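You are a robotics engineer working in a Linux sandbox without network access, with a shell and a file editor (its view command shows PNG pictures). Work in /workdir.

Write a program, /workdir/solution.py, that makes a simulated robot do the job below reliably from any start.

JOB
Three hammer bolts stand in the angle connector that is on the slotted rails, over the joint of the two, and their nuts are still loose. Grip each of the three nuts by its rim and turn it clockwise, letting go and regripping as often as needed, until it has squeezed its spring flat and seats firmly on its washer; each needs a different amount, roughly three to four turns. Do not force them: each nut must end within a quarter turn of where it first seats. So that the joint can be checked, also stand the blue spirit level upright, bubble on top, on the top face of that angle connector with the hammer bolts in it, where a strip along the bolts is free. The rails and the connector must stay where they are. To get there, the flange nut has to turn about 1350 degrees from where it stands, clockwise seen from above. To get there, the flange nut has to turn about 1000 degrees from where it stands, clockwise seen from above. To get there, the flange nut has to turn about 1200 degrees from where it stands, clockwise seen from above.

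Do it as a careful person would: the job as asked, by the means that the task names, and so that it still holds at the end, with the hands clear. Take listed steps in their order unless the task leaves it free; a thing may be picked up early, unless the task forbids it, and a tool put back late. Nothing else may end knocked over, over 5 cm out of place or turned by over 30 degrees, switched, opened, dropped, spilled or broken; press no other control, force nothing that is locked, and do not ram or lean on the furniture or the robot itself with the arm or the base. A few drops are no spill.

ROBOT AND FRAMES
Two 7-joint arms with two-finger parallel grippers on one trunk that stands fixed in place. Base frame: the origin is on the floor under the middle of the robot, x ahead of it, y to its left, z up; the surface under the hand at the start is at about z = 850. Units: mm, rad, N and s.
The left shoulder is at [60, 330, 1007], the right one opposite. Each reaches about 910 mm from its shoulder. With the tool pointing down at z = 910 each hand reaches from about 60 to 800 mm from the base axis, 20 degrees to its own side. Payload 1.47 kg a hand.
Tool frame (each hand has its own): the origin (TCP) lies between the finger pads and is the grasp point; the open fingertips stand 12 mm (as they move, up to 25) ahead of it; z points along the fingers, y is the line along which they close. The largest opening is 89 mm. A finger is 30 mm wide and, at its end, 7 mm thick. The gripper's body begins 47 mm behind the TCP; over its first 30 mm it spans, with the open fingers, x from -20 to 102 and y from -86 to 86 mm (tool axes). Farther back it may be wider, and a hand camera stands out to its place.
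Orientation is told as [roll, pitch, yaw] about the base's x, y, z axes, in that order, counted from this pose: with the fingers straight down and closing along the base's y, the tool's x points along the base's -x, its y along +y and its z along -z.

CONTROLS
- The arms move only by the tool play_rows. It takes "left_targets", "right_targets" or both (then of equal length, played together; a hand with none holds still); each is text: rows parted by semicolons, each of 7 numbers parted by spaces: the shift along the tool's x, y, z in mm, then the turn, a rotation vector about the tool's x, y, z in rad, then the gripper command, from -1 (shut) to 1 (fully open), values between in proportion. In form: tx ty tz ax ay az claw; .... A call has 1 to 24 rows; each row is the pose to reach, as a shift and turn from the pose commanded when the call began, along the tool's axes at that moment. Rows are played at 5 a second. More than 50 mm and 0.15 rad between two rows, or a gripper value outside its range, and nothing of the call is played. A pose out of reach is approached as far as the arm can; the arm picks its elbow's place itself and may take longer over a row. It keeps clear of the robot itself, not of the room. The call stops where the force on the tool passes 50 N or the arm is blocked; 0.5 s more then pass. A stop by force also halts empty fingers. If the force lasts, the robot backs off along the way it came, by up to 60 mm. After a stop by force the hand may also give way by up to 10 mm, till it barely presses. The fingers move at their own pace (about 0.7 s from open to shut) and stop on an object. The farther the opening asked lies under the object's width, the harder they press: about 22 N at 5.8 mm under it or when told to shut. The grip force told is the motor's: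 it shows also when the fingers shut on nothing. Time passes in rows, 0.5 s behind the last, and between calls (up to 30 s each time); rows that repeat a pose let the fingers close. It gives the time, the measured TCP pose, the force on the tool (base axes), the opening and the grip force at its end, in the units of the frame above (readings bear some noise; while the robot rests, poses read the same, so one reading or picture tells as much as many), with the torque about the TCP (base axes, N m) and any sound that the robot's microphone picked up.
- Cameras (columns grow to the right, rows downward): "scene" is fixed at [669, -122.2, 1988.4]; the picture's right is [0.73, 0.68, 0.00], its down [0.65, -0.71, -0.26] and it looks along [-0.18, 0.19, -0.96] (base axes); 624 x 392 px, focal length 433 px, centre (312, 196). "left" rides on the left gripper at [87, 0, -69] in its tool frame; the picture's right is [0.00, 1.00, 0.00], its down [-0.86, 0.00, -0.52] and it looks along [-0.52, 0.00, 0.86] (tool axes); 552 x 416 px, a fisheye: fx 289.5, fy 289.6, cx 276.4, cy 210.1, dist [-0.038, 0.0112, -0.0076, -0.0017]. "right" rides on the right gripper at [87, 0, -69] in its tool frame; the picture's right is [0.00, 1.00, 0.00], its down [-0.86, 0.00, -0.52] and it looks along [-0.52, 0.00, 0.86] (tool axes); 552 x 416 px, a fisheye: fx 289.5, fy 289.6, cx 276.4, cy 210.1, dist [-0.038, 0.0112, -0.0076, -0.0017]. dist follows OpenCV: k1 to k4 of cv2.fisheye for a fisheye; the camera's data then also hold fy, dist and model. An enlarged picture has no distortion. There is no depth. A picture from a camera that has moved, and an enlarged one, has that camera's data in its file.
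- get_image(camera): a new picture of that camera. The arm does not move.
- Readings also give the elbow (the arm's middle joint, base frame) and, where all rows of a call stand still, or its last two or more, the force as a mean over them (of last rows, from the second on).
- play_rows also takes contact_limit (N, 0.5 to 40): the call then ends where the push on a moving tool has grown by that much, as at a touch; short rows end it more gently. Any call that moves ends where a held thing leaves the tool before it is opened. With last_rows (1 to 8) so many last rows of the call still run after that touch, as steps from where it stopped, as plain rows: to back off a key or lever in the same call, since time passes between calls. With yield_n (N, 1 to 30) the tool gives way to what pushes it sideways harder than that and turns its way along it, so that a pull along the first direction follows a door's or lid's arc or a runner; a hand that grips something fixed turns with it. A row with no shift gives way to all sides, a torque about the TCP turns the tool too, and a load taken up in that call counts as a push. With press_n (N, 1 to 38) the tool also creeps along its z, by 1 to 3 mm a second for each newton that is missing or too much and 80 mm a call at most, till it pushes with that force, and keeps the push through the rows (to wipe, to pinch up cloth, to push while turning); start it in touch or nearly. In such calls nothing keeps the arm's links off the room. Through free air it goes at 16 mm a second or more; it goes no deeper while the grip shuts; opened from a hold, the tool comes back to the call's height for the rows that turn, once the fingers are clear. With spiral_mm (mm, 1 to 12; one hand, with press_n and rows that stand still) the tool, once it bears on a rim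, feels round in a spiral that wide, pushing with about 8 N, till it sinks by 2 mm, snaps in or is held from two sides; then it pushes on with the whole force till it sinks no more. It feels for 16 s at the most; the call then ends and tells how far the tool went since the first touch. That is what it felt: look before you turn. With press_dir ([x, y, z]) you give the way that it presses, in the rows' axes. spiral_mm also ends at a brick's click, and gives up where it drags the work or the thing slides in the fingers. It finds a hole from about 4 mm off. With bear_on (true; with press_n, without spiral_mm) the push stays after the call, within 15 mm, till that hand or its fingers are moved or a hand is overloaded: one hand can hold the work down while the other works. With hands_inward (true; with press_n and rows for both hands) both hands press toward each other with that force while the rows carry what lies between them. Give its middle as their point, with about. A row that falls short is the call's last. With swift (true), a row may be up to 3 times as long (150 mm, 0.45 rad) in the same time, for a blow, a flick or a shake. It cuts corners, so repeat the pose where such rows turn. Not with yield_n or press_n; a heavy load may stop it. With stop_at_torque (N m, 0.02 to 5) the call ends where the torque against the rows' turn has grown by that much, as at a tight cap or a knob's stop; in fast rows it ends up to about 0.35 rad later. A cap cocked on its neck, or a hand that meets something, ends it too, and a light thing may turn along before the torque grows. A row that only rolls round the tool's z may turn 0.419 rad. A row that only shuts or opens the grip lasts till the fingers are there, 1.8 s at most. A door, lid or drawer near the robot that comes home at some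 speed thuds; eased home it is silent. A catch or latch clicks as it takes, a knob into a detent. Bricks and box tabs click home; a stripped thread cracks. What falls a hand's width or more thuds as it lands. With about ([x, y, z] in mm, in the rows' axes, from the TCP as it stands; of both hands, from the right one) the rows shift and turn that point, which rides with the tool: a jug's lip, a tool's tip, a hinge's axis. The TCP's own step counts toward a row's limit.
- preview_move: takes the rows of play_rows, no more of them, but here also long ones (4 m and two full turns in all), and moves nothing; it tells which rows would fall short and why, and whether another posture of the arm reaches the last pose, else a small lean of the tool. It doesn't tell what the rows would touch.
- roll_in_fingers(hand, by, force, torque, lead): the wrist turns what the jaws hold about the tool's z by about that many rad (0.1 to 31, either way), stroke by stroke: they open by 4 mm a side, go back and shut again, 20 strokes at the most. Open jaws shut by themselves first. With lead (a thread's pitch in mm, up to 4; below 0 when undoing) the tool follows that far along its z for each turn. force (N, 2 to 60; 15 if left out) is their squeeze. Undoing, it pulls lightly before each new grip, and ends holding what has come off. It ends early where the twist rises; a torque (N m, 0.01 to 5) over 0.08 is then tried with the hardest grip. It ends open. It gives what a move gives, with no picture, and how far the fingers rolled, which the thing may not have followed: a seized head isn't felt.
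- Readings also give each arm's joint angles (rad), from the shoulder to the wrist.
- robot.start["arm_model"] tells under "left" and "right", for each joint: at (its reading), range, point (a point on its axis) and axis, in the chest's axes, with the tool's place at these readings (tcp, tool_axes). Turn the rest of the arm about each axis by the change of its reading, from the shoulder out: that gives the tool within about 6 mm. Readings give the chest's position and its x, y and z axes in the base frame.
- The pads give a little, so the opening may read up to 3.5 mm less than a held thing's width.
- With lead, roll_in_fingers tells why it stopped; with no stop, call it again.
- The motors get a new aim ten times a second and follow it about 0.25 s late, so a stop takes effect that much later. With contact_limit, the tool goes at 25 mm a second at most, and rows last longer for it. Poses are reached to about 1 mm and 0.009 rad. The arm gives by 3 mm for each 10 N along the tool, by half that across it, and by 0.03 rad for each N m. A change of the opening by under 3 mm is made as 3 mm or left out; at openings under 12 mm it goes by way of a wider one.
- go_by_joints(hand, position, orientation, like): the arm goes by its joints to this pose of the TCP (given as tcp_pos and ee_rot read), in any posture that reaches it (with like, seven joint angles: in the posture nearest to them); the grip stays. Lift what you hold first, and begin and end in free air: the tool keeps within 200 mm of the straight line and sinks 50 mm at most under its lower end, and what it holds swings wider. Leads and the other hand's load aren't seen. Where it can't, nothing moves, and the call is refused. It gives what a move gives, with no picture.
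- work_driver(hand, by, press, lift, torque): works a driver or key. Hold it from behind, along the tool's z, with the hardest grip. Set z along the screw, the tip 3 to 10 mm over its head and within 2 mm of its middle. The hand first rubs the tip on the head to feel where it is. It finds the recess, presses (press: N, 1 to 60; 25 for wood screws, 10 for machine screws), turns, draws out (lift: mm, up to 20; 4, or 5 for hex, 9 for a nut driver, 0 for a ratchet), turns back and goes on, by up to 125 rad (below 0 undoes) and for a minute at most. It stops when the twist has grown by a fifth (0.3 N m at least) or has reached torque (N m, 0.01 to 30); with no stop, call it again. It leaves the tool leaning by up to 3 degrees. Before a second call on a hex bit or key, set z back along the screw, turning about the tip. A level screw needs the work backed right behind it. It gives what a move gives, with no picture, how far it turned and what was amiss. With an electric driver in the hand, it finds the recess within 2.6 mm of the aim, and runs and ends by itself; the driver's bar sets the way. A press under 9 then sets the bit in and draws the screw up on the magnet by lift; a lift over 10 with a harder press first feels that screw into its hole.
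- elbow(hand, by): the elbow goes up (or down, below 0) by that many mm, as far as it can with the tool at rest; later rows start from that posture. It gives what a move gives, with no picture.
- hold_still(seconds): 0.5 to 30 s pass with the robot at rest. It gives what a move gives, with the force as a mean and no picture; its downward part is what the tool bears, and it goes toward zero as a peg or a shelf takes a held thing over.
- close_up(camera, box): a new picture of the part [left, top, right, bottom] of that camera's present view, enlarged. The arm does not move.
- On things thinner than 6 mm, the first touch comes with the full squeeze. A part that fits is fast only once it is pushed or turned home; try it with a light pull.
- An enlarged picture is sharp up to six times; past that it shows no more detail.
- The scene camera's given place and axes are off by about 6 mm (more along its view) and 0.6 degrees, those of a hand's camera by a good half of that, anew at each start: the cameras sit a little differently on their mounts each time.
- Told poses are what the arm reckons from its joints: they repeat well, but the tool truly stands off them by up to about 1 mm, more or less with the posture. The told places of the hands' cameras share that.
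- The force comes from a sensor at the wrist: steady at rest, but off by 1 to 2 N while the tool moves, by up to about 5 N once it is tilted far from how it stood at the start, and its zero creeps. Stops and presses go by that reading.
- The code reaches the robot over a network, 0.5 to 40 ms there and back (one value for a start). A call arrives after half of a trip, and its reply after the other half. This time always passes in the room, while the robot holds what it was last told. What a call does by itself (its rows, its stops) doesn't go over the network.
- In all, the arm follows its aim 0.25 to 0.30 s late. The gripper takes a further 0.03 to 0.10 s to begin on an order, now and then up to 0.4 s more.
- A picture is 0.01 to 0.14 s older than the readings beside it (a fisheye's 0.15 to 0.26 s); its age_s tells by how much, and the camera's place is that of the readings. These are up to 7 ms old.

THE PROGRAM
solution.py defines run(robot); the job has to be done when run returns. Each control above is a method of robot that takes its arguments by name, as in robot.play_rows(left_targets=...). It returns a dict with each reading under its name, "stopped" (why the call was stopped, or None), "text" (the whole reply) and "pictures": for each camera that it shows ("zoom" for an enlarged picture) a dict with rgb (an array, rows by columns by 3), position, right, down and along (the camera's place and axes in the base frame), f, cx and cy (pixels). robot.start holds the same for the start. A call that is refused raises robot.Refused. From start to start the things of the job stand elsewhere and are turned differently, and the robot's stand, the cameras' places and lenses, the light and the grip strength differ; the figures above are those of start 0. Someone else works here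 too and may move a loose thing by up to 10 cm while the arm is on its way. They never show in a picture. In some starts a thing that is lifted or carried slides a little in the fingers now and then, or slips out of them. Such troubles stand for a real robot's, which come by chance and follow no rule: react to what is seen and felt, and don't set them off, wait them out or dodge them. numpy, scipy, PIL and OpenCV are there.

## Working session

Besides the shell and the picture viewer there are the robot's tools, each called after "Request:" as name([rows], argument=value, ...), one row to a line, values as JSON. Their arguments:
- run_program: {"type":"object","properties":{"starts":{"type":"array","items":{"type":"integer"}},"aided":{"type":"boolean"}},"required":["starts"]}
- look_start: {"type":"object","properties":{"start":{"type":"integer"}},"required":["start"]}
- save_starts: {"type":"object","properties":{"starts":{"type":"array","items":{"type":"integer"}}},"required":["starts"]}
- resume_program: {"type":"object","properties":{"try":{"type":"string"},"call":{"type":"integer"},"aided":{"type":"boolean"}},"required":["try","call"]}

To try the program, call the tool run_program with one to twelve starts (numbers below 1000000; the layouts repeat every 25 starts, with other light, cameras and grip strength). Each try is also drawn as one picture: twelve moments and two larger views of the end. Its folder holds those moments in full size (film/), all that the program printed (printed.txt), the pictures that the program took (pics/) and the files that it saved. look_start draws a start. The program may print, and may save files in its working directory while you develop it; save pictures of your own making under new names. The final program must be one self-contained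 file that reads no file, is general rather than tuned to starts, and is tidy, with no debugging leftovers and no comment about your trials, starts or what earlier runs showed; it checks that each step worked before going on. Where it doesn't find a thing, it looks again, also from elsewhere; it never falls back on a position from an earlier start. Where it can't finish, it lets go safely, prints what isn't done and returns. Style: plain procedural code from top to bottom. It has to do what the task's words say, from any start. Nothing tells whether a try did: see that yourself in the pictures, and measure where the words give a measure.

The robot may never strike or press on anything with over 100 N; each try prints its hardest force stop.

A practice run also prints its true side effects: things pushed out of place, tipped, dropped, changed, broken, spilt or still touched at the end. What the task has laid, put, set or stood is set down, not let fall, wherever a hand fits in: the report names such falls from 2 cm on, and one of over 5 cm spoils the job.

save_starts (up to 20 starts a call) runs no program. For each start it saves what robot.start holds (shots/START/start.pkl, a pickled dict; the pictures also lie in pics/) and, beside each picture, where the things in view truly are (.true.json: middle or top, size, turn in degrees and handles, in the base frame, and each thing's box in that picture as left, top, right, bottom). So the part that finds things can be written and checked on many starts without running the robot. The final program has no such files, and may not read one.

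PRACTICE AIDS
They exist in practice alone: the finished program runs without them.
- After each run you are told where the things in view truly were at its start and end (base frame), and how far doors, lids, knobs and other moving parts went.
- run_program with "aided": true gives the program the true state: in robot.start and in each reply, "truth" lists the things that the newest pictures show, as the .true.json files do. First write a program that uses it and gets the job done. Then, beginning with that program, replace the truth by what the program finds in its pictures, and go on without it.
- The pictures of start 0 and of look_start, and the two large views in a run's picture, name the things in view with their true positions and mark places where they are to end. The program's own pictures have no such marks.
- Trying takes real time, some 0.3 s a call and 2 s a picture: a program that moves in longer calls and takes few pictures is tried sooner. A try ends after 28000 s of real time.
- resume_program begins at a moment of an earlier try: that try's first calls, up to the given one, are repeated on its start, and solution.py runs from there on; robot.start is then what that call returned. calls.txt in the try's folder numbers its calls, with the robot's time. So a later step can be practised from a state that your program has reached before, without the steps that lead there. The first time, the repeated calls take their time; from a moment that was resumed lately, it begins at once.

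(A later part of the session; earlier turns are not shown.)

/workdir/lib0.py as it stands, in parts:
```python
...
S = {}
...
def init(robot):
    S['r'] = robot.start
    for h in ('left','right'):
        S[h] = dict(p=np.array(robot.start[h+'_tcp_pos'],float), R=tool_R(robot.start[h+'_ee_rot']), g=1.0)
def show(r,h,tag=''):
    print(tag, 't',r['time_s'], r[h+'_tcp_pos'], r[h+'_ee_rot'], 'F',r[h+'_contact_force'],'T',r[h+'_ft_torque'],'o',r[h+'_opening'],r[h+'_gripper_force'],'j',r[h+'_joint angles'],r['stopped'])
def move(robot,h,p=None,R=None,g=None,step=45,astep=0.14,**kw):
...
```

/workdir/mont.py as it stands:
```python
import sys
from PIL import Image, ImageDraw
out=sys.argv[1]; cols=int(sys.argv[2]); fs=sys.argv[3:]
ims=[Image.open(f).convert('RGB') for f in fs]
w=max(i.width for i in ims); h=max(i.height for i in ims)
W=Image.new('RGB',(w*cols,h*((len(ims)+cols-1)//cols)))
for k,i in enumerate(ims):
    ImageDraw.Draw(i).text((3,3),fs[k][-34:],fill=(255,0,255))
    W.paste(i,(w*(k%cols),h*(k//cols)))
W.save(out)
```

```bash
cd /workdir; cut -c1-190 runs/004_start0/printed.txt | grep -v '^left' | head -70; ls runs/004_start0/pics; P=runs/004_start0/pics; python3 mont.py view/a.png 3 $P/*zoom.png $(ls $P/*right.png | tail -4)
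```

```text
 t 3.6 [415.3, -2.1, 1095.5] [0.0, 0.0, 0.0] F [0.2, 0.1, 0.2] T [-0.02, 0.04, -0.01] o 88.8 0.1 j [0.656, 0.024, 0.091, 1.644, -0.002, 1.475, -2.395] None
above 60 t 5.5 [415.0, -1.8, 990.2] [-0.001, 0.001, 0.0] F [0.2, -0.1, 0.0] T [0.01, 0.03, -0.01] o 60.0 0.1 j [0.648, 0.033, 0.101, 1.936, -0.003, 1.175, -2.393] None
touch 60 t 8.7 [414.6, -2.4, 979.3] [0.0, 0.002, 0.0] F [-0.3, -0.2, 0.5] T [0.01, -0.03, -0.01] o 60.0 0.1 j [0.646, 0.038, 0.103, 1.962, -0.003, 1.145, -2.393] stopped in row 13 (right han
time_s: 8.7
above 40 t 11.2 [415.1, -1.8, 989.7] [-0.002, 0.002, 0.0] F [0.0, 0.1, 0.0] T [-0.03, 0.0, -0.02] o 40.1 0.1 j [0.644, 0.033, 0.103, 1.936, -0.003, 1.173, -2.393] None
touch 40 t 13.8 [415.6, -1.6, 982.4] [0.0, 0.002, 0.0] F [0.0, -0.2, 0.4] T [-0.01, 0.0, 0.01] o 40.1 0.1 j [0.644, 0.04, 0.105, 1.95, -0.005, 1.154, -2.393] stopped in row 10 (right hand): 
time_s: 13.8
above 30 t 16.3 [414.5, -2.3, 989.5] [-0.002, 0.002, 0.0] F [0.1, -0.1, -0.2] T [0.01, 0.01, -0.01] o 30.0 0.2 j [0.642, 0.031, 0.105, 1.939, -0.003, 1.173, -2.393] None
touch 30 t 18.5 [415.0, -2.0, 983.0] [0.0, 0.002, 0.0] F [0.0, 0.1, 0.5] T [-0.02, -0.01, 0.01] o 30.0 0.0 j [0.642, 0.037, 0.105, 1.951, -0.003, 1.155, -2.393] stopped in row 8 (right hand)
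time_s: 18.5
above 24 t 20.8 [414.7, -2.4, 990.2] [-0.002, 0.002, 0.0] F [0.2, 0.1, 0.0] T [-0.03, 0.02, -0.01] o 24.0 0.1 j [0.641, 0.031, 0.106, 1.937, -0.003, 1.175, -2.393] None
touch 24 t 23.2 [415.4, -1.9, 983.4] [-0.002, 0.002, 0.0] F [-0.1, -0.4, 0.5] T [0.01, 0.0, 0.0] o 24.0 0.0 j [0.641, 0.038, 0.106, 1.95, -0.003, 1.157, -2.393] stopped in row 9 (right hand)
time_s: 23.2
above 18 t 25.7 [414.2, -2.8, 989.8] [-0.002, 0.002, 0.0] F [0.3, 0.0, -0.1] T [-0.01, 0.05, -0.02] o 18.0 0.0 j [0.639, 0.03, 0.108, 1.941, -0.003, 1.175, -2.393] None
touch 18 t 27.9 [414.6, -2.2, 983.4] [-0.002, 0.002, 0.0] F [-0.1, -0.2, 0.3] T [0.01, 0.01, 0.0] o 18.0 0.1 j [0.639, 0.037, 0.108, 1.951, -0.003, 1.157, -2.393] stopped in row 8 (right han
time_s: 27.9
above 0 t 30.4 [414.9, -2.2, 989.6] [-0.002, 0.002, 0.0] F [0.1, 0.0, -0.4] T [0.0, 0.02, -0.01] o 0.0 17.8 j [0.639, 0.031, 0.11, 1.937, -0.003, 1.175, -2.393] None
touch 0 t 33.0 [415.2, -2.1, 982.7] [-0.002, 0.002, 0.0] F [0.2, -0.1, 0.3] T [0.01, 0.02, 0.0] o 0.0 18.0 j [0.637, 0.038, 0.11, 1.951, -0.005, 1.155, -2.393] stopped in row 10 (right hand)
time_s: 33.0
at 1010 t 37.4 [452.6, -52.3, 1009.6] [-0.002, 0.002, 0.0] F [0.1, 0.1, -0.3] T [-0.03, 0.02, 0.0] o 40.1 0.1 j [0.56, 0.016, 0.056, 1.899, -0.002, 1.23, -2.525] None
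  shut t 39.4 [452.5, -52.2, 1009.5] [-0.002, 0.002, 0.0] F [0.0, 0.5, -0.1] T [0.0, -0.01, 0.0] o 11.5 21.6 j [0.56, 0.016, 0.056, 1.899, -0.002, 1.23, -2.525] None
at 1006 t 41.1 [452.6, -52.0, 1005.2] [-0.002, 0.002, 0.0] F [0.2, 0.0, -0.3] T [-0.01, 0.04, 0.0] o 40.1 0.1 j [0.56, 0.017, 0.056, 1.908, -0.002, 1.218, -2.525] None
  shut t 43.1 [453.1, -52.1, 1008.5] [0.0, -0.004, 0.001] F [-1.5, -1.3, 4.4] T [-0.04, 0.07, 0.0] o 11.5 21.9 j [0.56, 0.014, 0.056, 1.906, -0.002, 1.218, -2.525] None
at 1003 t 45.2 [452.6, -53.0, 1003.1] [0.0, -0.002, 0.001] F [0.1, -0.2, -0.4] T [0.03, 0.02, -0.01] o 40.1 0.1 j [0.56, 0.014, 0.056, 1.922, -0.002, 1.204, -2.525] None
  shut t 47.2 [452.6, -52.9, 1003.2] [0.0, -0.002, 0.001] F [0.5, 0.8, 0.2] T [-0.01, 0.06, 0.0] o 18.0 22.1 j [0.56, 0.014, 0.056, 1.922, -0.002, 1.204, -2.527] None
at 1000 t 48.9 [452.7, -52.7, 999.9] [0.0, -0.002, 0.001] F [0.2, -0.1, -0.3] T [0.02, 0.01, -0.01] o 40.1 0.0 j [0.56, 0.016, 0.056, 1.929, -0.002, 1.196, -2.525] None
  shut t 50.9 [452.7, -52.8, 999.8] [0.0, -0.002, 0.001] F [0.2, -0.4, -0.3] T [0.0, -0.02, 0.0] o 18.0 22.1 j [0.56, 0.016, 0.056, 1.929, -0.002, 1.196, -2.525] None
[([453.0, -53.0, 975.0], 709.0), ([451.0, 48.0, 974.0], 1050.0), ([450.0, 148.0, 975.0], 850.0)]
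at 998 t 52.9 [452.8, -52.5, 997.6] [0.0, -0.002, 0.001] F [0.1, -0.2, -0.5] T [0.02, 0.02, -0.02] o 40.1 0.0 j [0.559, 0.017, 0.056, 1.932, -0.002, 1.19, -2.525] None
  shut t 54.8 [452.8, -52.5, 997.7] [0.0, -0.002, 0.001] F [0.5, -0.1, -0.4] T [0.0, 0.07, -0.02] o 18.0 21.8 j [0.559, 0.017, 0.056, 1.932, -0.002, 1.19, -2.525] None
at 996 t 56.6 [452.7, -52.5, 995.3] [0.0, -0.002, 0.001] F [0.3, -0.2, -0.3] T [0.04, 0.05, 0.0] o 40.1 0.1 j [0.559, 0.019, 0.058, 1.937, -0.002, 1.185, -2.525] None
  shut t 58.3 [453.1, -52.3, 997.8] [0.002, -0.004, 0.0] F [0.1, -1.6, 2.5] T [0.0, 0.02, 0.0] o 18.0 22.1 j [0.559, 0.017, 0.056, 1.934, -0.002, 1.187, -2.525] None
at 994 t 60.2 [452.4, -51.8, 993.7] [0.002, -0.004, 0.0] F [0.0, -0.1, -0.4] T [0.02, 0.02, -0.01] o 40.1 0.1 j [0.56, 0.019, 0.058, 1.943, -0.002, 1.176, -2.524] None
  shut t 62.0 [452.4, -52.1, 993.8] [0.0, -0.004, 0.0] F [0.0, -0.2, -0.3] T [-0.01, 0.01, -0.01] o 25.7 21.7 j [0.56, 0.019, 0.058, 1.943, -0.003, 1.176, -2.524] None
[([453.0, -52.0, 975.0], 709.8), ([451.0, 48.0, 974.0], 1050.0), ([450.0, 148.0, 975.0], 850.0)]
at 992 t 63.8 [452.6, -52.1, 991.5] [0.0, -0.004, 0.0] F [0.2, 0.1, -0.2] T [-0.01, 0.04, -0.01] o 39.6 0.0 j [0.559, 0.019, 0.058, 1.948, -0.003, 1.171, -2.524] None
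  shut t 65.5 [452.6, -52.2, 991.5] [0.0, -0.004, 0.0] F [0.1, 0.1, -0.3] T [-0.01, 0.02, -0.01] o 25.7 21.8 j [0.559, 0.019, 0.058, 1.948, -0.003, 1.171, -2.524] None
  shut 0 t 70.2 [452.5, -52.1, 997.7] [0.0, -0.004, 0.0] F [0.1, 0.2, -0.4] T [0.01, 0.07, -0.03] o 17.5 22.2 j [0.559, 0.016, 0.059, 1.934, -0.003, 1.189, -2.524] None
[([453.0, -52.0, 975.0], 709.9), ([451.0, 48.0, 974.0], 1050.0), ([450.0, 148.0, 975.0], 850.0)]
  shut 10 t 73.9 [452.5, -52.1, 997.7] [0.0, -0.004, 0.171] F [0.3, 0.2, -0.4] T [0.0, 0.06, -0.02] o 19.2 22.4 j [0.555, 0.016, 0.061, 1.934, -0.002, 1.189, -2.695] None
[([453.0, -52.0, 975.0], 709.8), ([451.0, 48.0, 974.0], 1050.0), ([450.0, 148.0, 975.0], 850.0)]
  shut 20 t 77.9 [452.6, -52.2, 997.7] [0.0, -0.004, 0.351] F [0.2, 0.3, -0.6] T [0.01, 0.0, -0.02] o 20.4 22.0 j [0.552, 0.016, 0.065, 1.934, -0.002, 1.187, -2.876] None
[([453.0, -52.0, 975.0], 709.7), ([451.0, 48.0, 974.0], 1050.0), ([450.0, 148.0, 975.0], 850.0)]
  shut 30 t 81.8 [452.7, -52.3, 997.8] [0.0, -0.003, 0.525] F [0.1, 0.3, -0.4] T [-0.01, 0.01, 0.0] o 20.4 21.5 j [0.548, 0.016, 0.068, 1.936, -0.002, 1.187, -3.051] None
[([453.0, -52.0, 975.0], 709.8), ([451.0, 48.0, 974.0], 1050.0), ([450.0, 148.0, 975.0], 850.0)]
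  shut 40 t 87.7 [452.6, -52.0, 997.4] [0.004, -0.003, 0.701] F [-0.3, -0.1, -0.3] T [-0.02, 0.04, 0.0] o 20.4 21.3 j [-0.726, 0.784, 1.749, 1.878, -0.77, 1.471, -2.656] None
[([452.0, -52.0, 975.0], 709.8), ([451.0, 48.0, 974.0], 1050.0), ([450.0, 148.0, 975.0], 850.0)]
  shut 50 t 91.4 [452.4, -52.3, 997.2] [0.004, -0.003, 0.876] F [0.0, 0.2, -0.2] T [-0.01, 0.06, 0.02] o 19.2 22.0 j [-0.716, 0.819, 1.763, 1.874, -0.799, 1.496, -2.812] None
[([452.0, -52.0, 975.0], 710.0), ([451.0, 48.0, 974.0], 1050.0), ([450.0, 148.0, 975.0], 850.0)]
  shut 60 t 95.3 [452.5, -52.5, 997.0] [0.004, -0.003, 1.051] F [0.6, -0.4, -0.4] T [0.02, 0.07, 0.0] o 18.0 21.9 j [-0.707, 0.852, 1.777, 1.871, -0.827, 1.518, -2.969] None
[([453.0, -52.0, 975.0], 710.0), ([451.0, 48.0, 974.0], 1050.0), ([450.0, 148.0, 975.0], 850.0)]
000_left.json
000_left.png
000_right.json
000_right.png
000_scene.json
000_scene.png
053_zoom.json
053_zoom.png
068_zoom.json
068_zoom.png
079_right.json
079_right.png
085_right.json
085_right.png
091_right.json
091_right.png
096_right.json
096_right.png
102_right.json
102_right.png
108_right.json
108_right.png
113_right.json
113_right.png
```

View /workdir/view/a.png

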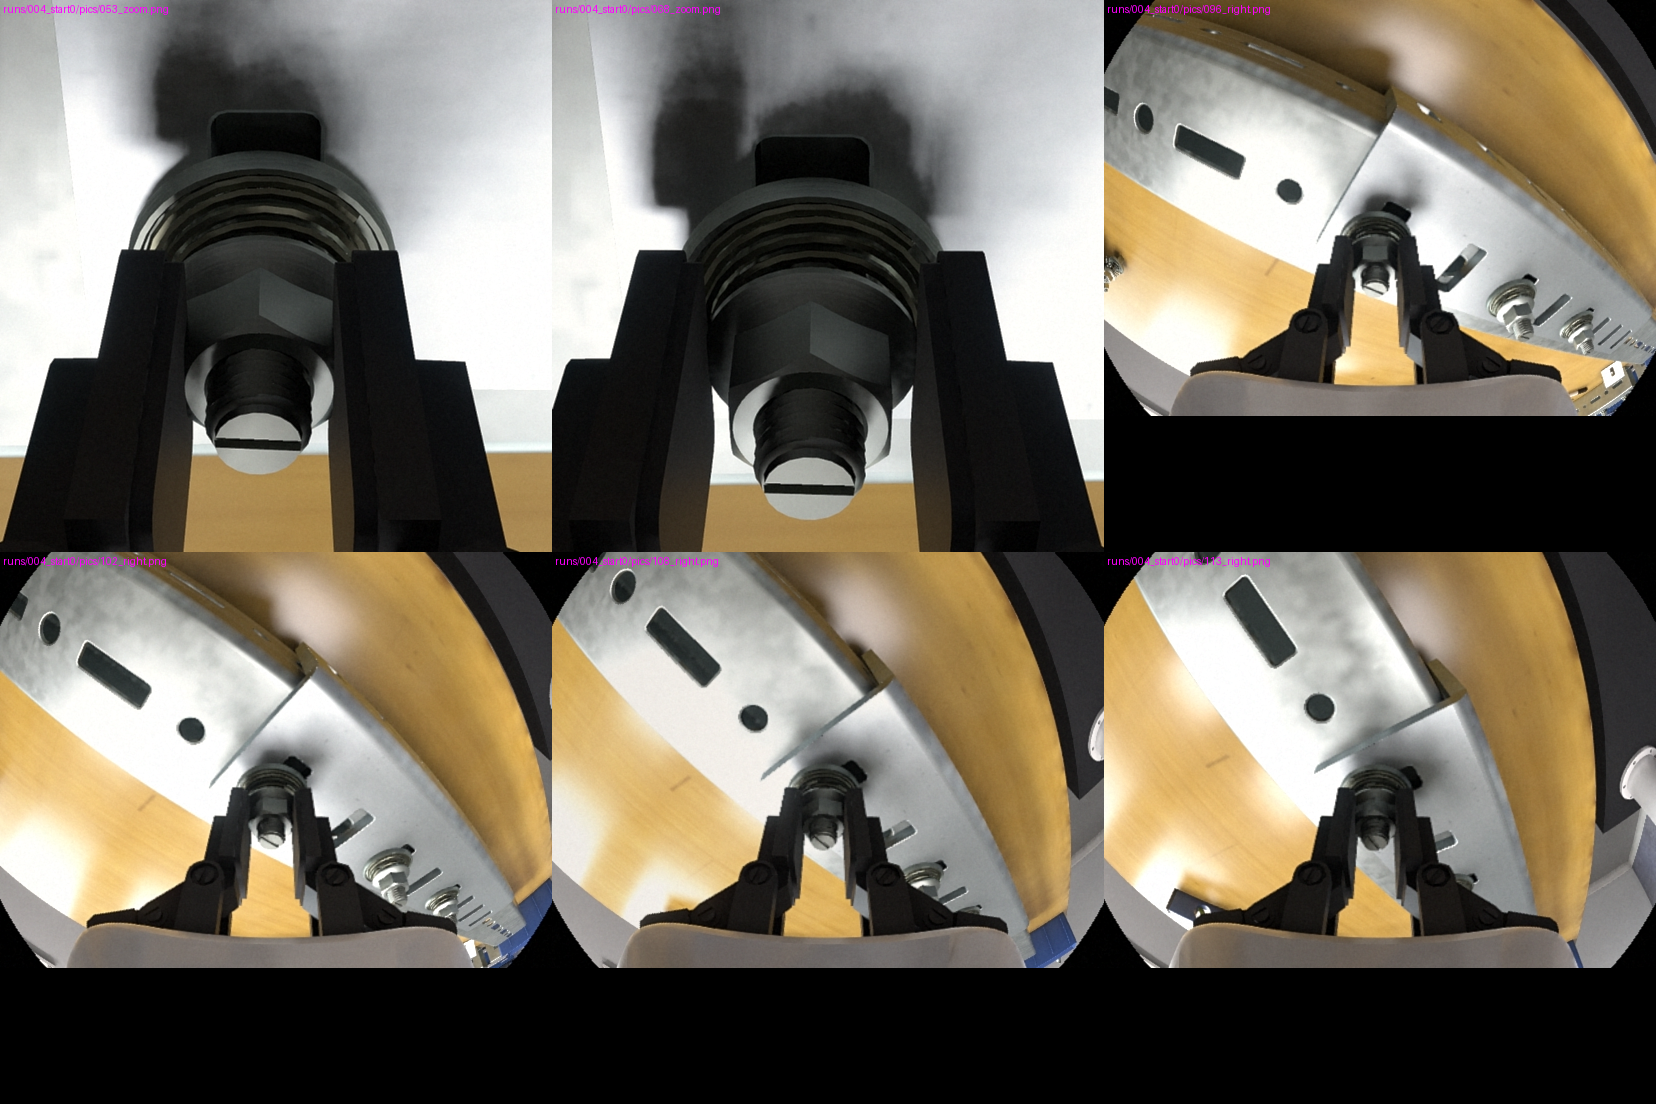

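```bash
cd /workdir; cat lib0.py > solution.py; cat >> solution.py <<'EOF'
def G(o): return o/89*2-1
def nutstate(r):
    return [(t['centre'],t.get('now',t.get('yaw'))) for t in r.get('truth',[]) if t['name'] in ('flange nut','hammer bolt')]
def run(robot):
    init(robot)
    T=robot.start['truth']
    nuts=sorted([t['centre'] for t in T if t['name']=='flange nut'],key=lambda c:c[1])
    h='right'
    r=move(robot,'left',[250,400,1250])
    n=np.array(nuts[1],float)
    r=move(robot,h,[n[0],n[1],1030],g=G(34))
    r=move(robot,h,[n[0],n[1],998],g=G(34),contact_limit=5); show(r,h)
    for k in range(8):
        r=robot.roll_in_fingers(hand=h,by=3.14,lead=1.75)
        show(r,h,'roll'); print([l for l in r['text'].split('\n') if not l.startswith(('left','right','chest'))], [k for k in r if not k.startswith(('left','right','chest'))])
        r=robot.get_image(camera=h); print(nutstate(r))
    r=robot.close_up(camera=h,box=[206,170,346,310])
    S[h]['p']=np.array(S['r'][h+'_tcp_pos'])
    robot.play_rows(right_targets='0 0 -30 0 0 0 0')
    r=robot.close_up(camera=h,box=[206,170,346,310])
EOF
```

```text
(no output)
```

Request:
run_program(starts=[0], aided=true)

```text
start 0: the program ran to its end; ended at 172 s after 22 calls; force stops 0; side effects: none; picture: runs/005_start0/film.png
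truly, at the start (base frame, mm): flange nut middle [453.0, -52.0, 975.0], turned to 700.0 degrees (shut 0.0, open 2051.0); flange nut middle [451.0, 48.0, 974.0], turned to 1050.0 degrees (shut 0.0, open 2051.0); flange nut middle [450.0, 148.0, 975.0], turned to 850.0 degrees (shut 0.0, open 2051.0); spirit level middle [821.0, 218.0, 876.0], turned 130.0 degrees; angle connector middle [434.0, 123.0, 916.0], turned 90.0 degrees; sprung washer middle [453.0, -52.0, 961.0], slid to 8.0 (shut 0.0, open 18.0); hammer bolt middle [453.0, -52.0, 965.0], turned 91.0 degrees; sprung washer middle [451.0, 48.0, 961.0], slid to 8.0 (shut 0.0, open 18.0); hammer bolt middle [451.0, 48.0, 965.0], turned 91.0 degrees; sprung washer middle [450.0, 148.0, 961.0], slid to 8.0 (shut 0.0, open 18.0); hammer bolt middle [450.0, 148.0, 965.0], turned 90.0 degrees; slotted rail middle [455.0, -192.0, 900.0], turned 91.0 degrees
truly, at the end (base frame, mm): flange nut middle [452.0, -52.0, 975.0], turned to 700.0 degrees (shut 0.0, open 2051.0); flange nut middle [451.0, 48.0, 969.0], turned to 2057.1 degrees (shut 0.0, open 2051.0); flange nut middle [450.0, 148.0, 975.0], turned to 850.0 degrees (shut 0.0, open 2051.0); spirit level middle [821.0, 218.0, 876.0], turned 130.0 degrees; angle connector middle [434.0, 123.0, 916.0], turned 90.0 degrees; sprung washer middle [451.0, 48.0, 961.0], slid to 7.9 (shut 0.0, open 18.0); hammer bolt middle [451.0, 48.0, 965.0], turned 87.0 degrees; sprung washer middle [452.0, -52.0, 961.0], slid to 8.0 (shut 0.0, open 18.0); sprung washer middle [450.0, 148.0, 961.0], slid to 8.0 (shut 0.0, open 18.0); hammer bolt middle [452.0, -52.0, 965.0], turned 91.0 degrees; hammer bolt middle [450.0, 148.0, 965.0], turned 90.0 degrees; slotted rail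 middle [455.0, -192.0, 900.0], turned 91.0 degrees; slotted rail middle [450.0, 391.0, 900.0], turned 90.0 degrees
truly, parts that move: flange nut turns from 0 (shut) to 2051 (open) degrees: 700 at the start, 700 to 700 on the way, 700 at the end; flange nut turns from 0 (shut) to 2051 (open) degrees: 1050 at the start, 1050 to 1050 on the way, 1050 at the end; flange nut turns from 0 (shut) to 2051 (open) degrees: 850 at the start, 850 to 850 on the way, 850 at the end; sprung washer slides from 0 (shut) to 18 (open) mm: 8 at the start, 7.9 to 8 on the way, 8 at the end; flange nut turns from 0 (shut) to 2051 (open) degrees: 1233.6 at the start, 1233.6 to 1233.6 on the way, 1233.6 at the end; flange nut turns from 0 (shut) to 2051 (open) degrees: 700 at the start, 700 to 700 on the way, 700 at the end; flange nut turns from 0 (shut) to 2051 (open) degrees: 1413.6 at the start, 1413.6 to 1413.6 on the way, 1413.6 at the end; flange nut turns from 0 (shut) to 2051 (open) degrees: 1593.8 at the start, 1593.8 to 1593.8 on the way, 1593.8 at the end
 [0.01, 0.03, -0.01] o 28.1 0.1 j [0.595, 0.237, 0.19, 1.663, -0.038, 1.248, 0.794] None
['time_s: 65.3', 'fingers rolled: 3.142', 'strokes: 3'] ['stopped', 'text', 'time_s', 'fingers rolled', 'strokes', 'truth', 'pictures']
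[([452.0, -52.0, 975.0], 700.0), ([451.0, 48.0, 970.0], 1773.5), ([450.0, 148.0, 975.0], 850.0), ([451.0, 48.0, 965.0], 88.0), ([452.0, -52.0, 965.0], 91.0), ([450.0, 148.0, 965.0], 90.0)]
roll t 82.2 [451.1, 47.7, 997.1] [0.0, -0.012, -3.14] F [0.2, -0.1, -0.4] T [0.03, 0.04, 0.01] o 28.1 0.0 j [0.574, 0.244, 0.216, 1.653, -0.045, 1.26, 0.798] None
['time_s: 82.2', 'fingers rolled: 3.142', 'strokes: 3'] ['stopped', 'text', 'time_s', 'fingers rolled', 'strokes', 'truth', 'pictures']
[([452.0, -52.0, 975.0], 700.0), ([451.0, 47.0, 969.0], 1953.0), ([450.0, 148.0, 975.0], 850.0), ([451.0, 47.0, 965.0], 88.0), ([452.0, -52.0, 965.0], 91.0), ([450.0, 148.0, 965.0], 90.0)]
roll t 105.1 [450.7, 47.7, 996.1] [0.0, -0.005, 2.848] F [0.0, 0.0, -0.3] T [0.01, 0.01, 0.0] o 28.3 0.0 j [0.586, 0.237, 0.204, 1.665, -0.045, 1.246, 1.093] it turns too hard, or the strokes slip, at about 0.39 N m
['time_s: 105.1', 'fingers rolled: 1.902', 'strokes: 4', 'stopped: it turns too hard, or the strokes slip, at about 0.39 N m'] ['stopped', 'text', 'time_s', 'fingers rolled', 'strokes', 'truth', 'pictures']
[([452.0, -52.0, 975.0], 700.0), ([451.0, 47.0, 969.0], 2052.7), ([450.0, 148.0, 975.0], 850.0), ([451.0, 47.0, 965.0], 87.0), ([452.0, -52.0, 965.0], 91.0), ([450.0, 148.0, 965.0], 90.0)]
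roll t 137.9 [451.4, 47.2, 995.8] [-0.003, -0.013, 2.857] F [0.1, 0.2, -0.3] T [-0.02, 0.01, 0.01] o 31.2 0.0 j [0.567, 0.239, 0.22, 1.663, -0.042, 1.246, 1.08] None
['time_s: 137.9', 'fingers rolled: 3.142', 'strokes: 5'] ['stopped', 'text', 'time_s', 'fingers rolled', 'strokes', 'truth', 'pictures']
[([452.0, -52.0, 975.0], 700.0), ([451.0, 47.0, 969.0], 2057.1), ([450.0, 148.0, 975.0], 850.0), ([451.0, 47.0, 965.0], 87.0), ([452.0, -52.0, 965.0], 91.0), ([450.0, 148.0, 965.0], 90.0)]
roll t 170.5 [451.7, 47.1, 996.1] [-0.009, -0.012, 2.86] F [0.1, 0.2, -0.4] T [-0.04, 0.04, -0.01] o 31.2 0.1 j [0.555, 0.237, 0.232, 1.667, -0.042, 1.243, 1.077] None
['time_s: 170.5', 'fingers rolled: 3.142', 'strokes: 5'] ['stopped', 'text', 'time_s', 'fingers rolled', 'strokes', 'truth', 'pictures']
[([452.0, -52.0, 975.0], 700.0), ([451.0, 48.0, 969.0], 2057.1), ([450.0, 148.0, 975.0], 850.0), ([451.0, 48.0, 965.0], 87.0), ([452.0, -52.0, 965.0], 91.0), ([450.0, 148.0, 965.0], 90.0)]
```

```bash
cd /workdir; cut -c1-220 runs/005_start0/printed.txt | head -12; P=runs/005_start0/pics; python3 mont.py view/a.png 3 $P/*zoom.png $(ls $P/*right.png | tail -1)
```

```text
 t 6.0 [450.9, 47.7, 998.3] [0.002, -0.003, 0.0] F [-0.1, -0.1, 0.2] T [0.0, -0.02, -0.01] o 34.1 0.0 j [0.661, 0.23, 0.12, 1.667, -0.03, 1.243, -2.353] None
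roll t 14.6 [451.0, 47.6, 997.8] [0.002, -0.001, 3.142] F [0.0, -0.2, -0.1] T [0.02, -0.01, 0.01] o 28.1 0.0 j [0.723, 0.234, 0.051, 1.66, -0.012, 1.25, 0.777] None
['time_s: 14.6', 'fingers rolled: 3.142', 'strokes: 2'] ['stopped', 'text', 'time_s', 'fingers rolled', 'strokes', 'truth', 'pictures']
[([453.0, -52.0, 975.0], 700.0), ([451.0, 48.0, 973.0], 1233.6), ([450.0, 148.0, 975.0], 850.0), ([451.0, 48.0, 965.0], 89.0), ([453.0, -52.0, 965.0], 91.0), ([450.0, 148.0, 965.0], 90.0)]
roll t 31.4 [451.0, 47.8, 997.5] [0.002, 0.0, 3.14] F [0.0, 0.1, -0.3] T [-0.01, 0.0, 0.0] o 28.1 0.0 j [0.672, 0.234, 0.11, 1.662, -0.03, 1.248, 0.789] None
['time_s: 31.4', 'fingers rolled: 3.142', 'strokes: 3'] ['stopped', 'text', 'time_s', 'fingers rolled', 'strokes', 'truth', 'pictures']
[([452.0, -52.0, 975.0], 700.0), ([451.0, 48.0, 972.0], 1413.6), ([450.0, 148.0, 975.0], 850.0), ([451.0, 48.0, 965.0], 89.0), ([452.0, -52.0, 965.0], 91.0), ([450.0, 148.0, 965.0], 90.0)]
roll t 48.5 [450.3, 47.7, 997.1] [0.0, -0.005, -3.138] F [0.3, 0.0, -0.4] T [0.0, 0.04, 0.0] o 28.1 0.0 j [0.63, 0.236, 0.155, 1.663, -0.035, 1.25, 0.789] None
['time_s: 48.5', 'fingers rolled: 3.142', 'strokes: 3'] ['stopped', 'text', 'time_s', 'fingers rolled', 'strokes', 'truth', 'pictures']
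[([452.0, -52.0, 975.0], 700.0), ([451.0, 48.0, 971.0], 1593.8), ([450.0, 148.0, 975.0], 850.0), ([451.0, 48.0, 965.0], 89.0), ([452.0, -52.0, 965.0], 91.0), ([450.0, 148.0, 965.0], 90.0)]
roll t 65.3 [451.9, 46.8, 997.0] [-0.005, -0.007, 3.14] F [0.2, 0.0, -0.3] T [0.01, 0.03, -0.01] o 28.1 0.1 j [0.595, 0.237, 0.19, 1.663, -0.038, 1.248, 0.794] None
['time_s: 65.3', 'fingers rolled: 3.142', 'strokes: 3'] ['stopped', 'text', 'time_s', 'fingers rolled', 'strokes', 'truth', 'pictures']
```

View /workdir/view/a.png

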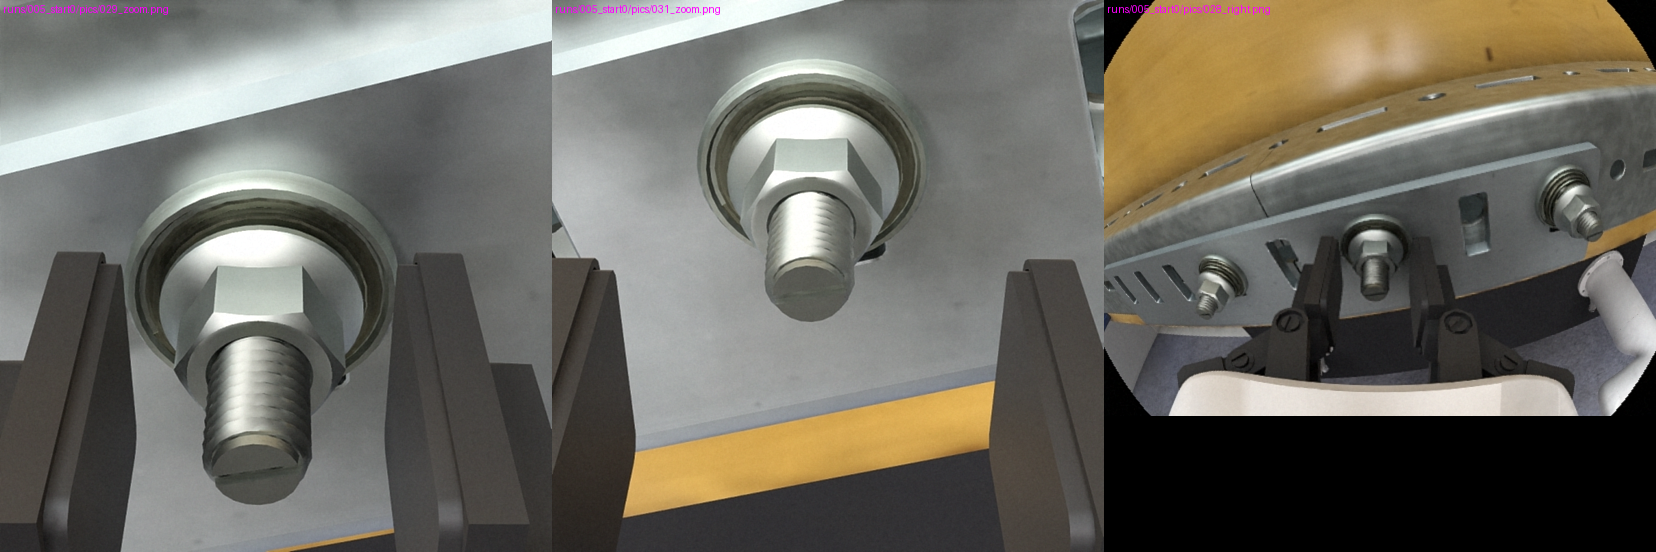

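```bash
cd /workdir; cat > lib1.py <<'EOF'
import numpy as np, cv2
from scipy.spatial.transform import Rotation as Rot

DOWN = np.diag([-1.0, 1.0, -1.0])
SHOULDER = {'left': np.array([60.0, 330.0]), 'right': np.array([60.0, -330.0])}
SIDE = {'left': 1, 'right': -1}
aim = {}
def axes(rpy):
    return Rot.from_euler('xyz', rpy).as_matrix() @ DOWN
def wrap(a): return (a + np.pi) % (2*np.pi) - np.pi
def measured(r, h):
    pose = np.array([*r[h+'_tcp_pos'], *r[h+'_ee_rot']], float)
    if h in aim: pose[3:] = aim[h]['pose'][3:] + wrap(pose[3:] - aim[h]['pose'][3:])
    return pose
def init(robot):
    for h in ('left','right'):
        aim[h] = dict(pose=measured(robot.start,h), gap=89.0)
def show(r,h,tag=''):
    print(tag, 't',r['time_s'], r[h+'_tcp_pos'], r[h+'_ee_rot'], 'F',r[h+'_contact_force'],'T',r[h+'_ft_torque'],'o',r[h+'_opening'],r[h+'_gripper_force'],'j',r[h+'_joint angles'],r['stopped'])
def move(robot,h,p=None,rpy=None,gap=None,step=45,turn=0.14,rest=0,**kw):
    a=aim[h]; start=a['pose'].copy(); goal=start.copy()
    if p is not None: goal[:3]=p
    if rpy is not None: goal[3:]=rpy
    if gap is not None: a['gap']=gap
    d=goal-start
    n=max(1,int(np.ceil(max(np.linalg.norm(d[:3])/step,np.linalg.norm(d[3:])/turn))))
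    path=[start+d*i/n for i in range(1,n+1)]+[goal]*rest
    while path:
        part,path=path[:24],path[24:]
        R=axes(a['pose'][3:]); rows=[]; last=np.zeros(3)
        for q in part:
            v=Rot.from_matrix(R.T@axes(q[3:])).as_rotvec()
            if np.linalg.norm(v-last)>3: v=v*(1-2*np.pi/np.linalg.norm(v))
            last=v
            rows.append(' '.join('%.4f'%x for x in [*(R.T@(q[:3]-a['pose'][:3])),*v,a['gap']/44.5-1]))
        r=robot.play_rows(**{h+'_targets':';'.join(rows)},**kw)
        if r['stopped']:
            a['pose']=(a['pose']+part[-1])/2
            a['pose']=measured(r,h); return r
        a['pose']=part[-1].copy()
    return r
def heading(h,p): 
    d=np.array(p[:2])-SHOULDER[h]; return np.arctan2(d[1],d[0])
def nutstate(r):
    return [(t['centre'],t.get('now',t.get('yaw'))) for t in r.get('truth',[]) if t['name'] in ('flange nut','hammer bolt')]
def extra(r): return [l for l in r['text'].split('\n') if not l.startswith(('left_','right_','chest','time'))]
EOF
cat lib1.py > solution.py; cat >> solution.py <<'EOF'
def run(robot):
    init(robot)
    T=robot.start['truth']
    nuts=sorted([t['centre'] for t in T if t['name']=='flange nut'],key=lambda c:c[1])
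    h='left'
    r=move(robot,'right',[250,-450,1250])
    n=np.array(nuts[1],float)
    mid=heading(h,n)+SIDE[h]*np.pi
    r=move(robot,h,[n[0],n[1],1060],[0,0,mid+np.pi/2],gap=30); show(r,h)
    r=robot.preview_move(left_targets='0 0 0 0 0 0 0; 500 0 0 0 0 0 0;0 0 0 0 0 0 0'); print(r)
    r=robot.preview_move(left_targets='0 0 0 0 0 0 0; 50 0 0 0 0 0 0'); print(r)
    z=998.5
    r=move(robot,h,[n[0],n[1],z],contact_limit=5); show(r,h)
    for k in range(5):
        r=move(robot,h,gap=0); show(r,h,'shut')
        z-=0.875
        try:
            r=move(robot,h,[n[0],n[1],z],[0,0,mid-np.pi/2],turn=0.4,stop_at_torque=0.2); show(r,h,'turned'); print(extra(r))
        except robot.Refused as e:
            print('refused',e)
            r=move(robot,h,None,[0,0,mid-np.pi/2],turn=0.4,stop_at_torque=0.2); show(r,h,'turned'); print(extra(r))
        r=move(robot,h,gap=30); show(r,h,'open')
        r=robot.get_image(camera=h); print(nutstate(r))
        r=move(robot,h,None,[0,0,mid+np.pi/2],turn=0.4); show(r,h,'back')
        r=move(robot,h,[n[0],n[1],z])
    r=move(robot,h,gap=0); show(r,h,'shut')
    for k in range(1,16):
        r=move(robot,h,None,[0,0,mid+np.pi/2-k*np.pi/18],turn=0.05,rest=3); show(r,h,'step %d'%k)
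        r=robot.get_image(camera=h); print(nutstate(r))
        if abs(r[h+'_ft_torque'][2])>0.6 if h+'_ft_torque' in r else False: break
    r=move(robot,h,gap=30); show(r,h,'open')
    r=move(robot,h,[n[0],n[1],1060])
    r=robot.get_image(camera=h); print(nutstate(r))
EOF
```

```text
(no output)
```

Request:
run_program(starts=[0], aided=true)

```text
start 0: the program ran to its end; ended at 86 s after 70 calls; force stops 0; side effects: none; picture: runs/006_start0/film.png
truly, at the start (base frame, mm): flange nut middle [453.0, -52.0, 975.0], turned to 700.0 degrees (shut 0.0, open 2051.0); flange nut middle [451.0, 48.0, 974.0], turned to 1050.0 degrees (shut 0.0, open 2051.0); flange nut middle [450.0, 148.0, 975.0], turned to 850.0 degrees (shut 0.0, open 2051.0); spirit level middle [821.0, 218.0, 876.0], turned 130.0 degrees; angle connector middle [434.0, 123.0, 916.0], turned 90.0 degrees; sprung washer middle [453.0, -52.0, 961.0], slid to 8.0 (shut 0.0, open 18.0); hammer bolt middle [453.0, -52.0, 965.0], turned 91.0 degrees; sprung washer middle [451.0, 48.0, 961.0], slid to 8.0 (shut 0.0, open 18.0); hammer bolt middle [451.0, 48.0, 965.0], turned 91.0 degrees; sprung washer middle [450.0, 148.0, 961.0], slid to 8.0 (shut 0.0, open 18.0); hammer bolt middle [450.0, 148.0, 965.0], turned 90.0 degrees; slotted rail middle [455.0, -192.0, 900.0], turned 91.0 degrees
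truly, at the end (base frame, mm): flange nut middle [452.0, -52.0, 975.0], turned to 700.0 degrees (shut 0.0, open 2051.0); flange nut middle [451.0, 48.0, 969.0], turned to 2057.1 degrees (shut 0.0, open 2051.0); flange nut middle [450.0, 148.0, 975.0], turned to 850.0 degrees (shut 0.0, open 2051.0); spirit level middle [821.0, 218.0, 876.0], turned 130.0 degrees; angle connector middle [434.0, 123.0, 916.0], turned 90.0 degrees; sprung washer middle [451.0, 48.0, 961.0], slid to 7.9 (shut 0.0, open 18.0); hammer bolt middle [451.0, 48.0, 965.0], turned 87.0 degrees; sprung washer middle [450.0, 148.0, 961.0], slid to 8.0 (shut 0.0, open 18.0); sprung washer middle [452.0, -52.0, 961.0], slid to 8.0 (shut 0.0, open 18.0); hammer bolt middle [450.0, 148.0, 965.0], turned 90.0 degrees; hammer bolt middle [452.0, -52.0, 965.0], turned 91.0 degrees; slotted rail middle [455.0, -192.0, 900.0], turned 91.0 degrees; slotted rail middle [450.0, 391.0, 900.0], turned 90.0 degrees; impact wrench middle [577.0, -529.0, 993.0], turned -95.0 degrees; pack release key middle [522.0, -524.0, 921.0], slid to -0.0 (shut 0.0, open 4.0)
truly, parts that move: flange nut turns from 0 (shut) to 2051 (open) degrees: 700 at the start, 700 to 700 on the way, 700 at the end; flange nut turns from 0 (shut) to 2051 (open) degrees: 1050 at the start, 1050 to 1050 on the way, 1050 at the end; flange nut turns from 0 (shut) to 2051 (open) degrees: 850 at the start, 850 to 850 on the way, 850 at the end; sprung washer slides from 0 (shut) to 18 (open) mm: 8 at the start, 7.9 to 8 on the way, 8 at the end; direction switch slides from -5 (shut) to 5 (open) mm: 5 at the start, 5 to 5 on the way, 5 at the end; wrench trigger slides from 0 (shut) to 8 (open) mm: -0 at the start, -0 to -0 on the way,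 -0 at the end; pack release key slides from 0 (shut) to 4 (open) mm: -0 at the start, -0 to -0 on the way, -0 at the end; flange nut turns from 0 (shut) to 2051 (open) degrees: 1230.3 at the start, 1230.3 to 1230.5 on the way, 1230.5 at the end
ep 10 t 72.8 [451.2, 48.2, 993.8] [0.002, -0.002, 2.348] F [-0.2, -0.2, -0.4] T [-0.01, 0.04, 0.2] o 18.0 21.8 j [0.332, 0.026, 0.295, 1.934, -0.007, 1.183, -0.164] None
[([452.0, -52.0, 975.0], 700.0), ([451.0, 48.0, 969.0], 2057.1), ([450.0, 148.0, 975.0], 850.0), ([451.0, 48.0, 965.0], 88.0), ([452.0, -52.0, 965.0], 91.0), ([450.0, 148.0, 965.0], 90.0)]
step 11 t 74.8 [450.8, 48.8, 994.0] [0.005, -0.004, 2.18] F [-1.4, 1.0, -0.3] T [0.03, 0.07, 0.3] o 19.2 22.1 j [0.33, 0.028, 0.297, 1.93, -0.003, 1.189, -0.335] None
[([452.0, -52.0, 975.0], 700.0), ([451.0, 48.0, 969.0], 2057.1), ([450.0, 148.0, 975.0], 850.0), ([451.0, 48.0, 965.0], 87.0), ([450.0, 148.0, 965.0], 90.0), ([452.0, -52.0, 965.0], 91.0)]
step 12 t 76.8 [450.9, 48.4, 994.5] [0.002, 0.002, 2.0] F [0.0, 0.0, -0.1] T [-0.03, 0.02, 0.19] o 20.4 22.4 j [0.328, 0.023, 0.298, 1.936, -0.005, 1.182, -0.513] None
[([452.0, -52.0, 975.0], 700.0), ([451.0, 48.0, 969.0], 2057.1), ([450.0, 148.0, 975.0], 850.0), ([451.0, 48.0, 965.0], 87.0), ([452.0, -52.0, 965.0], 91.0), ([450.0, 148.0, 965.0], 90.0)]
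step 13 t 79.6 [451.0, 48.2, 995.0] [0.002, 0.002, 1.826] F [-0.6, 0.1, -0.3] T [-0.01, 0.04, 0.11] o 20.4 21.4 j [0.326, 0.024, 0.3, 1.934, -0.005, 1.185, -0.688] None
[([452.0, -52.0, 975.0], 700.0), ([451.0, 48.0, 969.0], 2057.1), ([450.0, 148.0, 975.0], 850.0), ([451.0, 48.0, 965.0], 87.0), ([452.0, -52.0, 965.0], 91.0), ([450.0, 148.0, 965.0], 90.0)]
step 14 t 82.4 [451.0, 48.0, 995.1] [0.002, 0.004, 1.649] F [-0.3, 0.5, 1.6] T [-0.02, 0.07, 0.05] o 20.4 21.8 j [0.323, 0.024, 0.304, 1.932, -0.005, 1.183, -0.864] None
[([452.0, -52.0, 975.0], 700.0), ([451.0, 48.0, 969.0], 2057.1), ([450.0, 148.0, 975.0], 850.0), ([451.0, 48.0, 965.0], 87.0), ([452.0, -52.0, 965.0], 91.0), ([450.0, 148.0, 965.0], 90.0)]
step 15 t 84.4 [451.0, 47.9, 994.8] [0.002, 0.005, 1.469] F [-1.2, -0.4, 2.7] T [-0.01, 0.06, 0.0] o 19.2 22.1 j [0.321, 0.026, 0.305, 1.932, -0.003, 1.183, -1.044] None
[([452.0, -52.0, 975.0], 700.0), ([451.0, 48.0, 969.0], 2057.1), ([450.0, 148.0, 975.0], 850.0), ([451.0, 48.0, 965.0], 87.0), ([452.0, -52.0, 965.0], 91.0), ([450.0, 148.0, 965.0], 90.0)]
open t 85.5 [450.7, 48.5, 993.7] [0.0, -0.002, 1.469] F [0.3, 0.1, -0.3] T [-0.02, 0.04, 0.01] o 30.0 0.1 j [0.323, 0.024, 0.305, 1.936, -0.01, 1.183, -1.04] None
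[([452.0, -52.0, 975.0], 700.0), ([451.0, 48.0, 969.0], 2057.1), ([450.0, 148.0, 975.0], 850.0), ([451.0, 48.0, 965.0], 87.0), ([450.0, 148.0, 965.0], 90.0), ([452.0, -52.0, 965.0], 91.0)]
```

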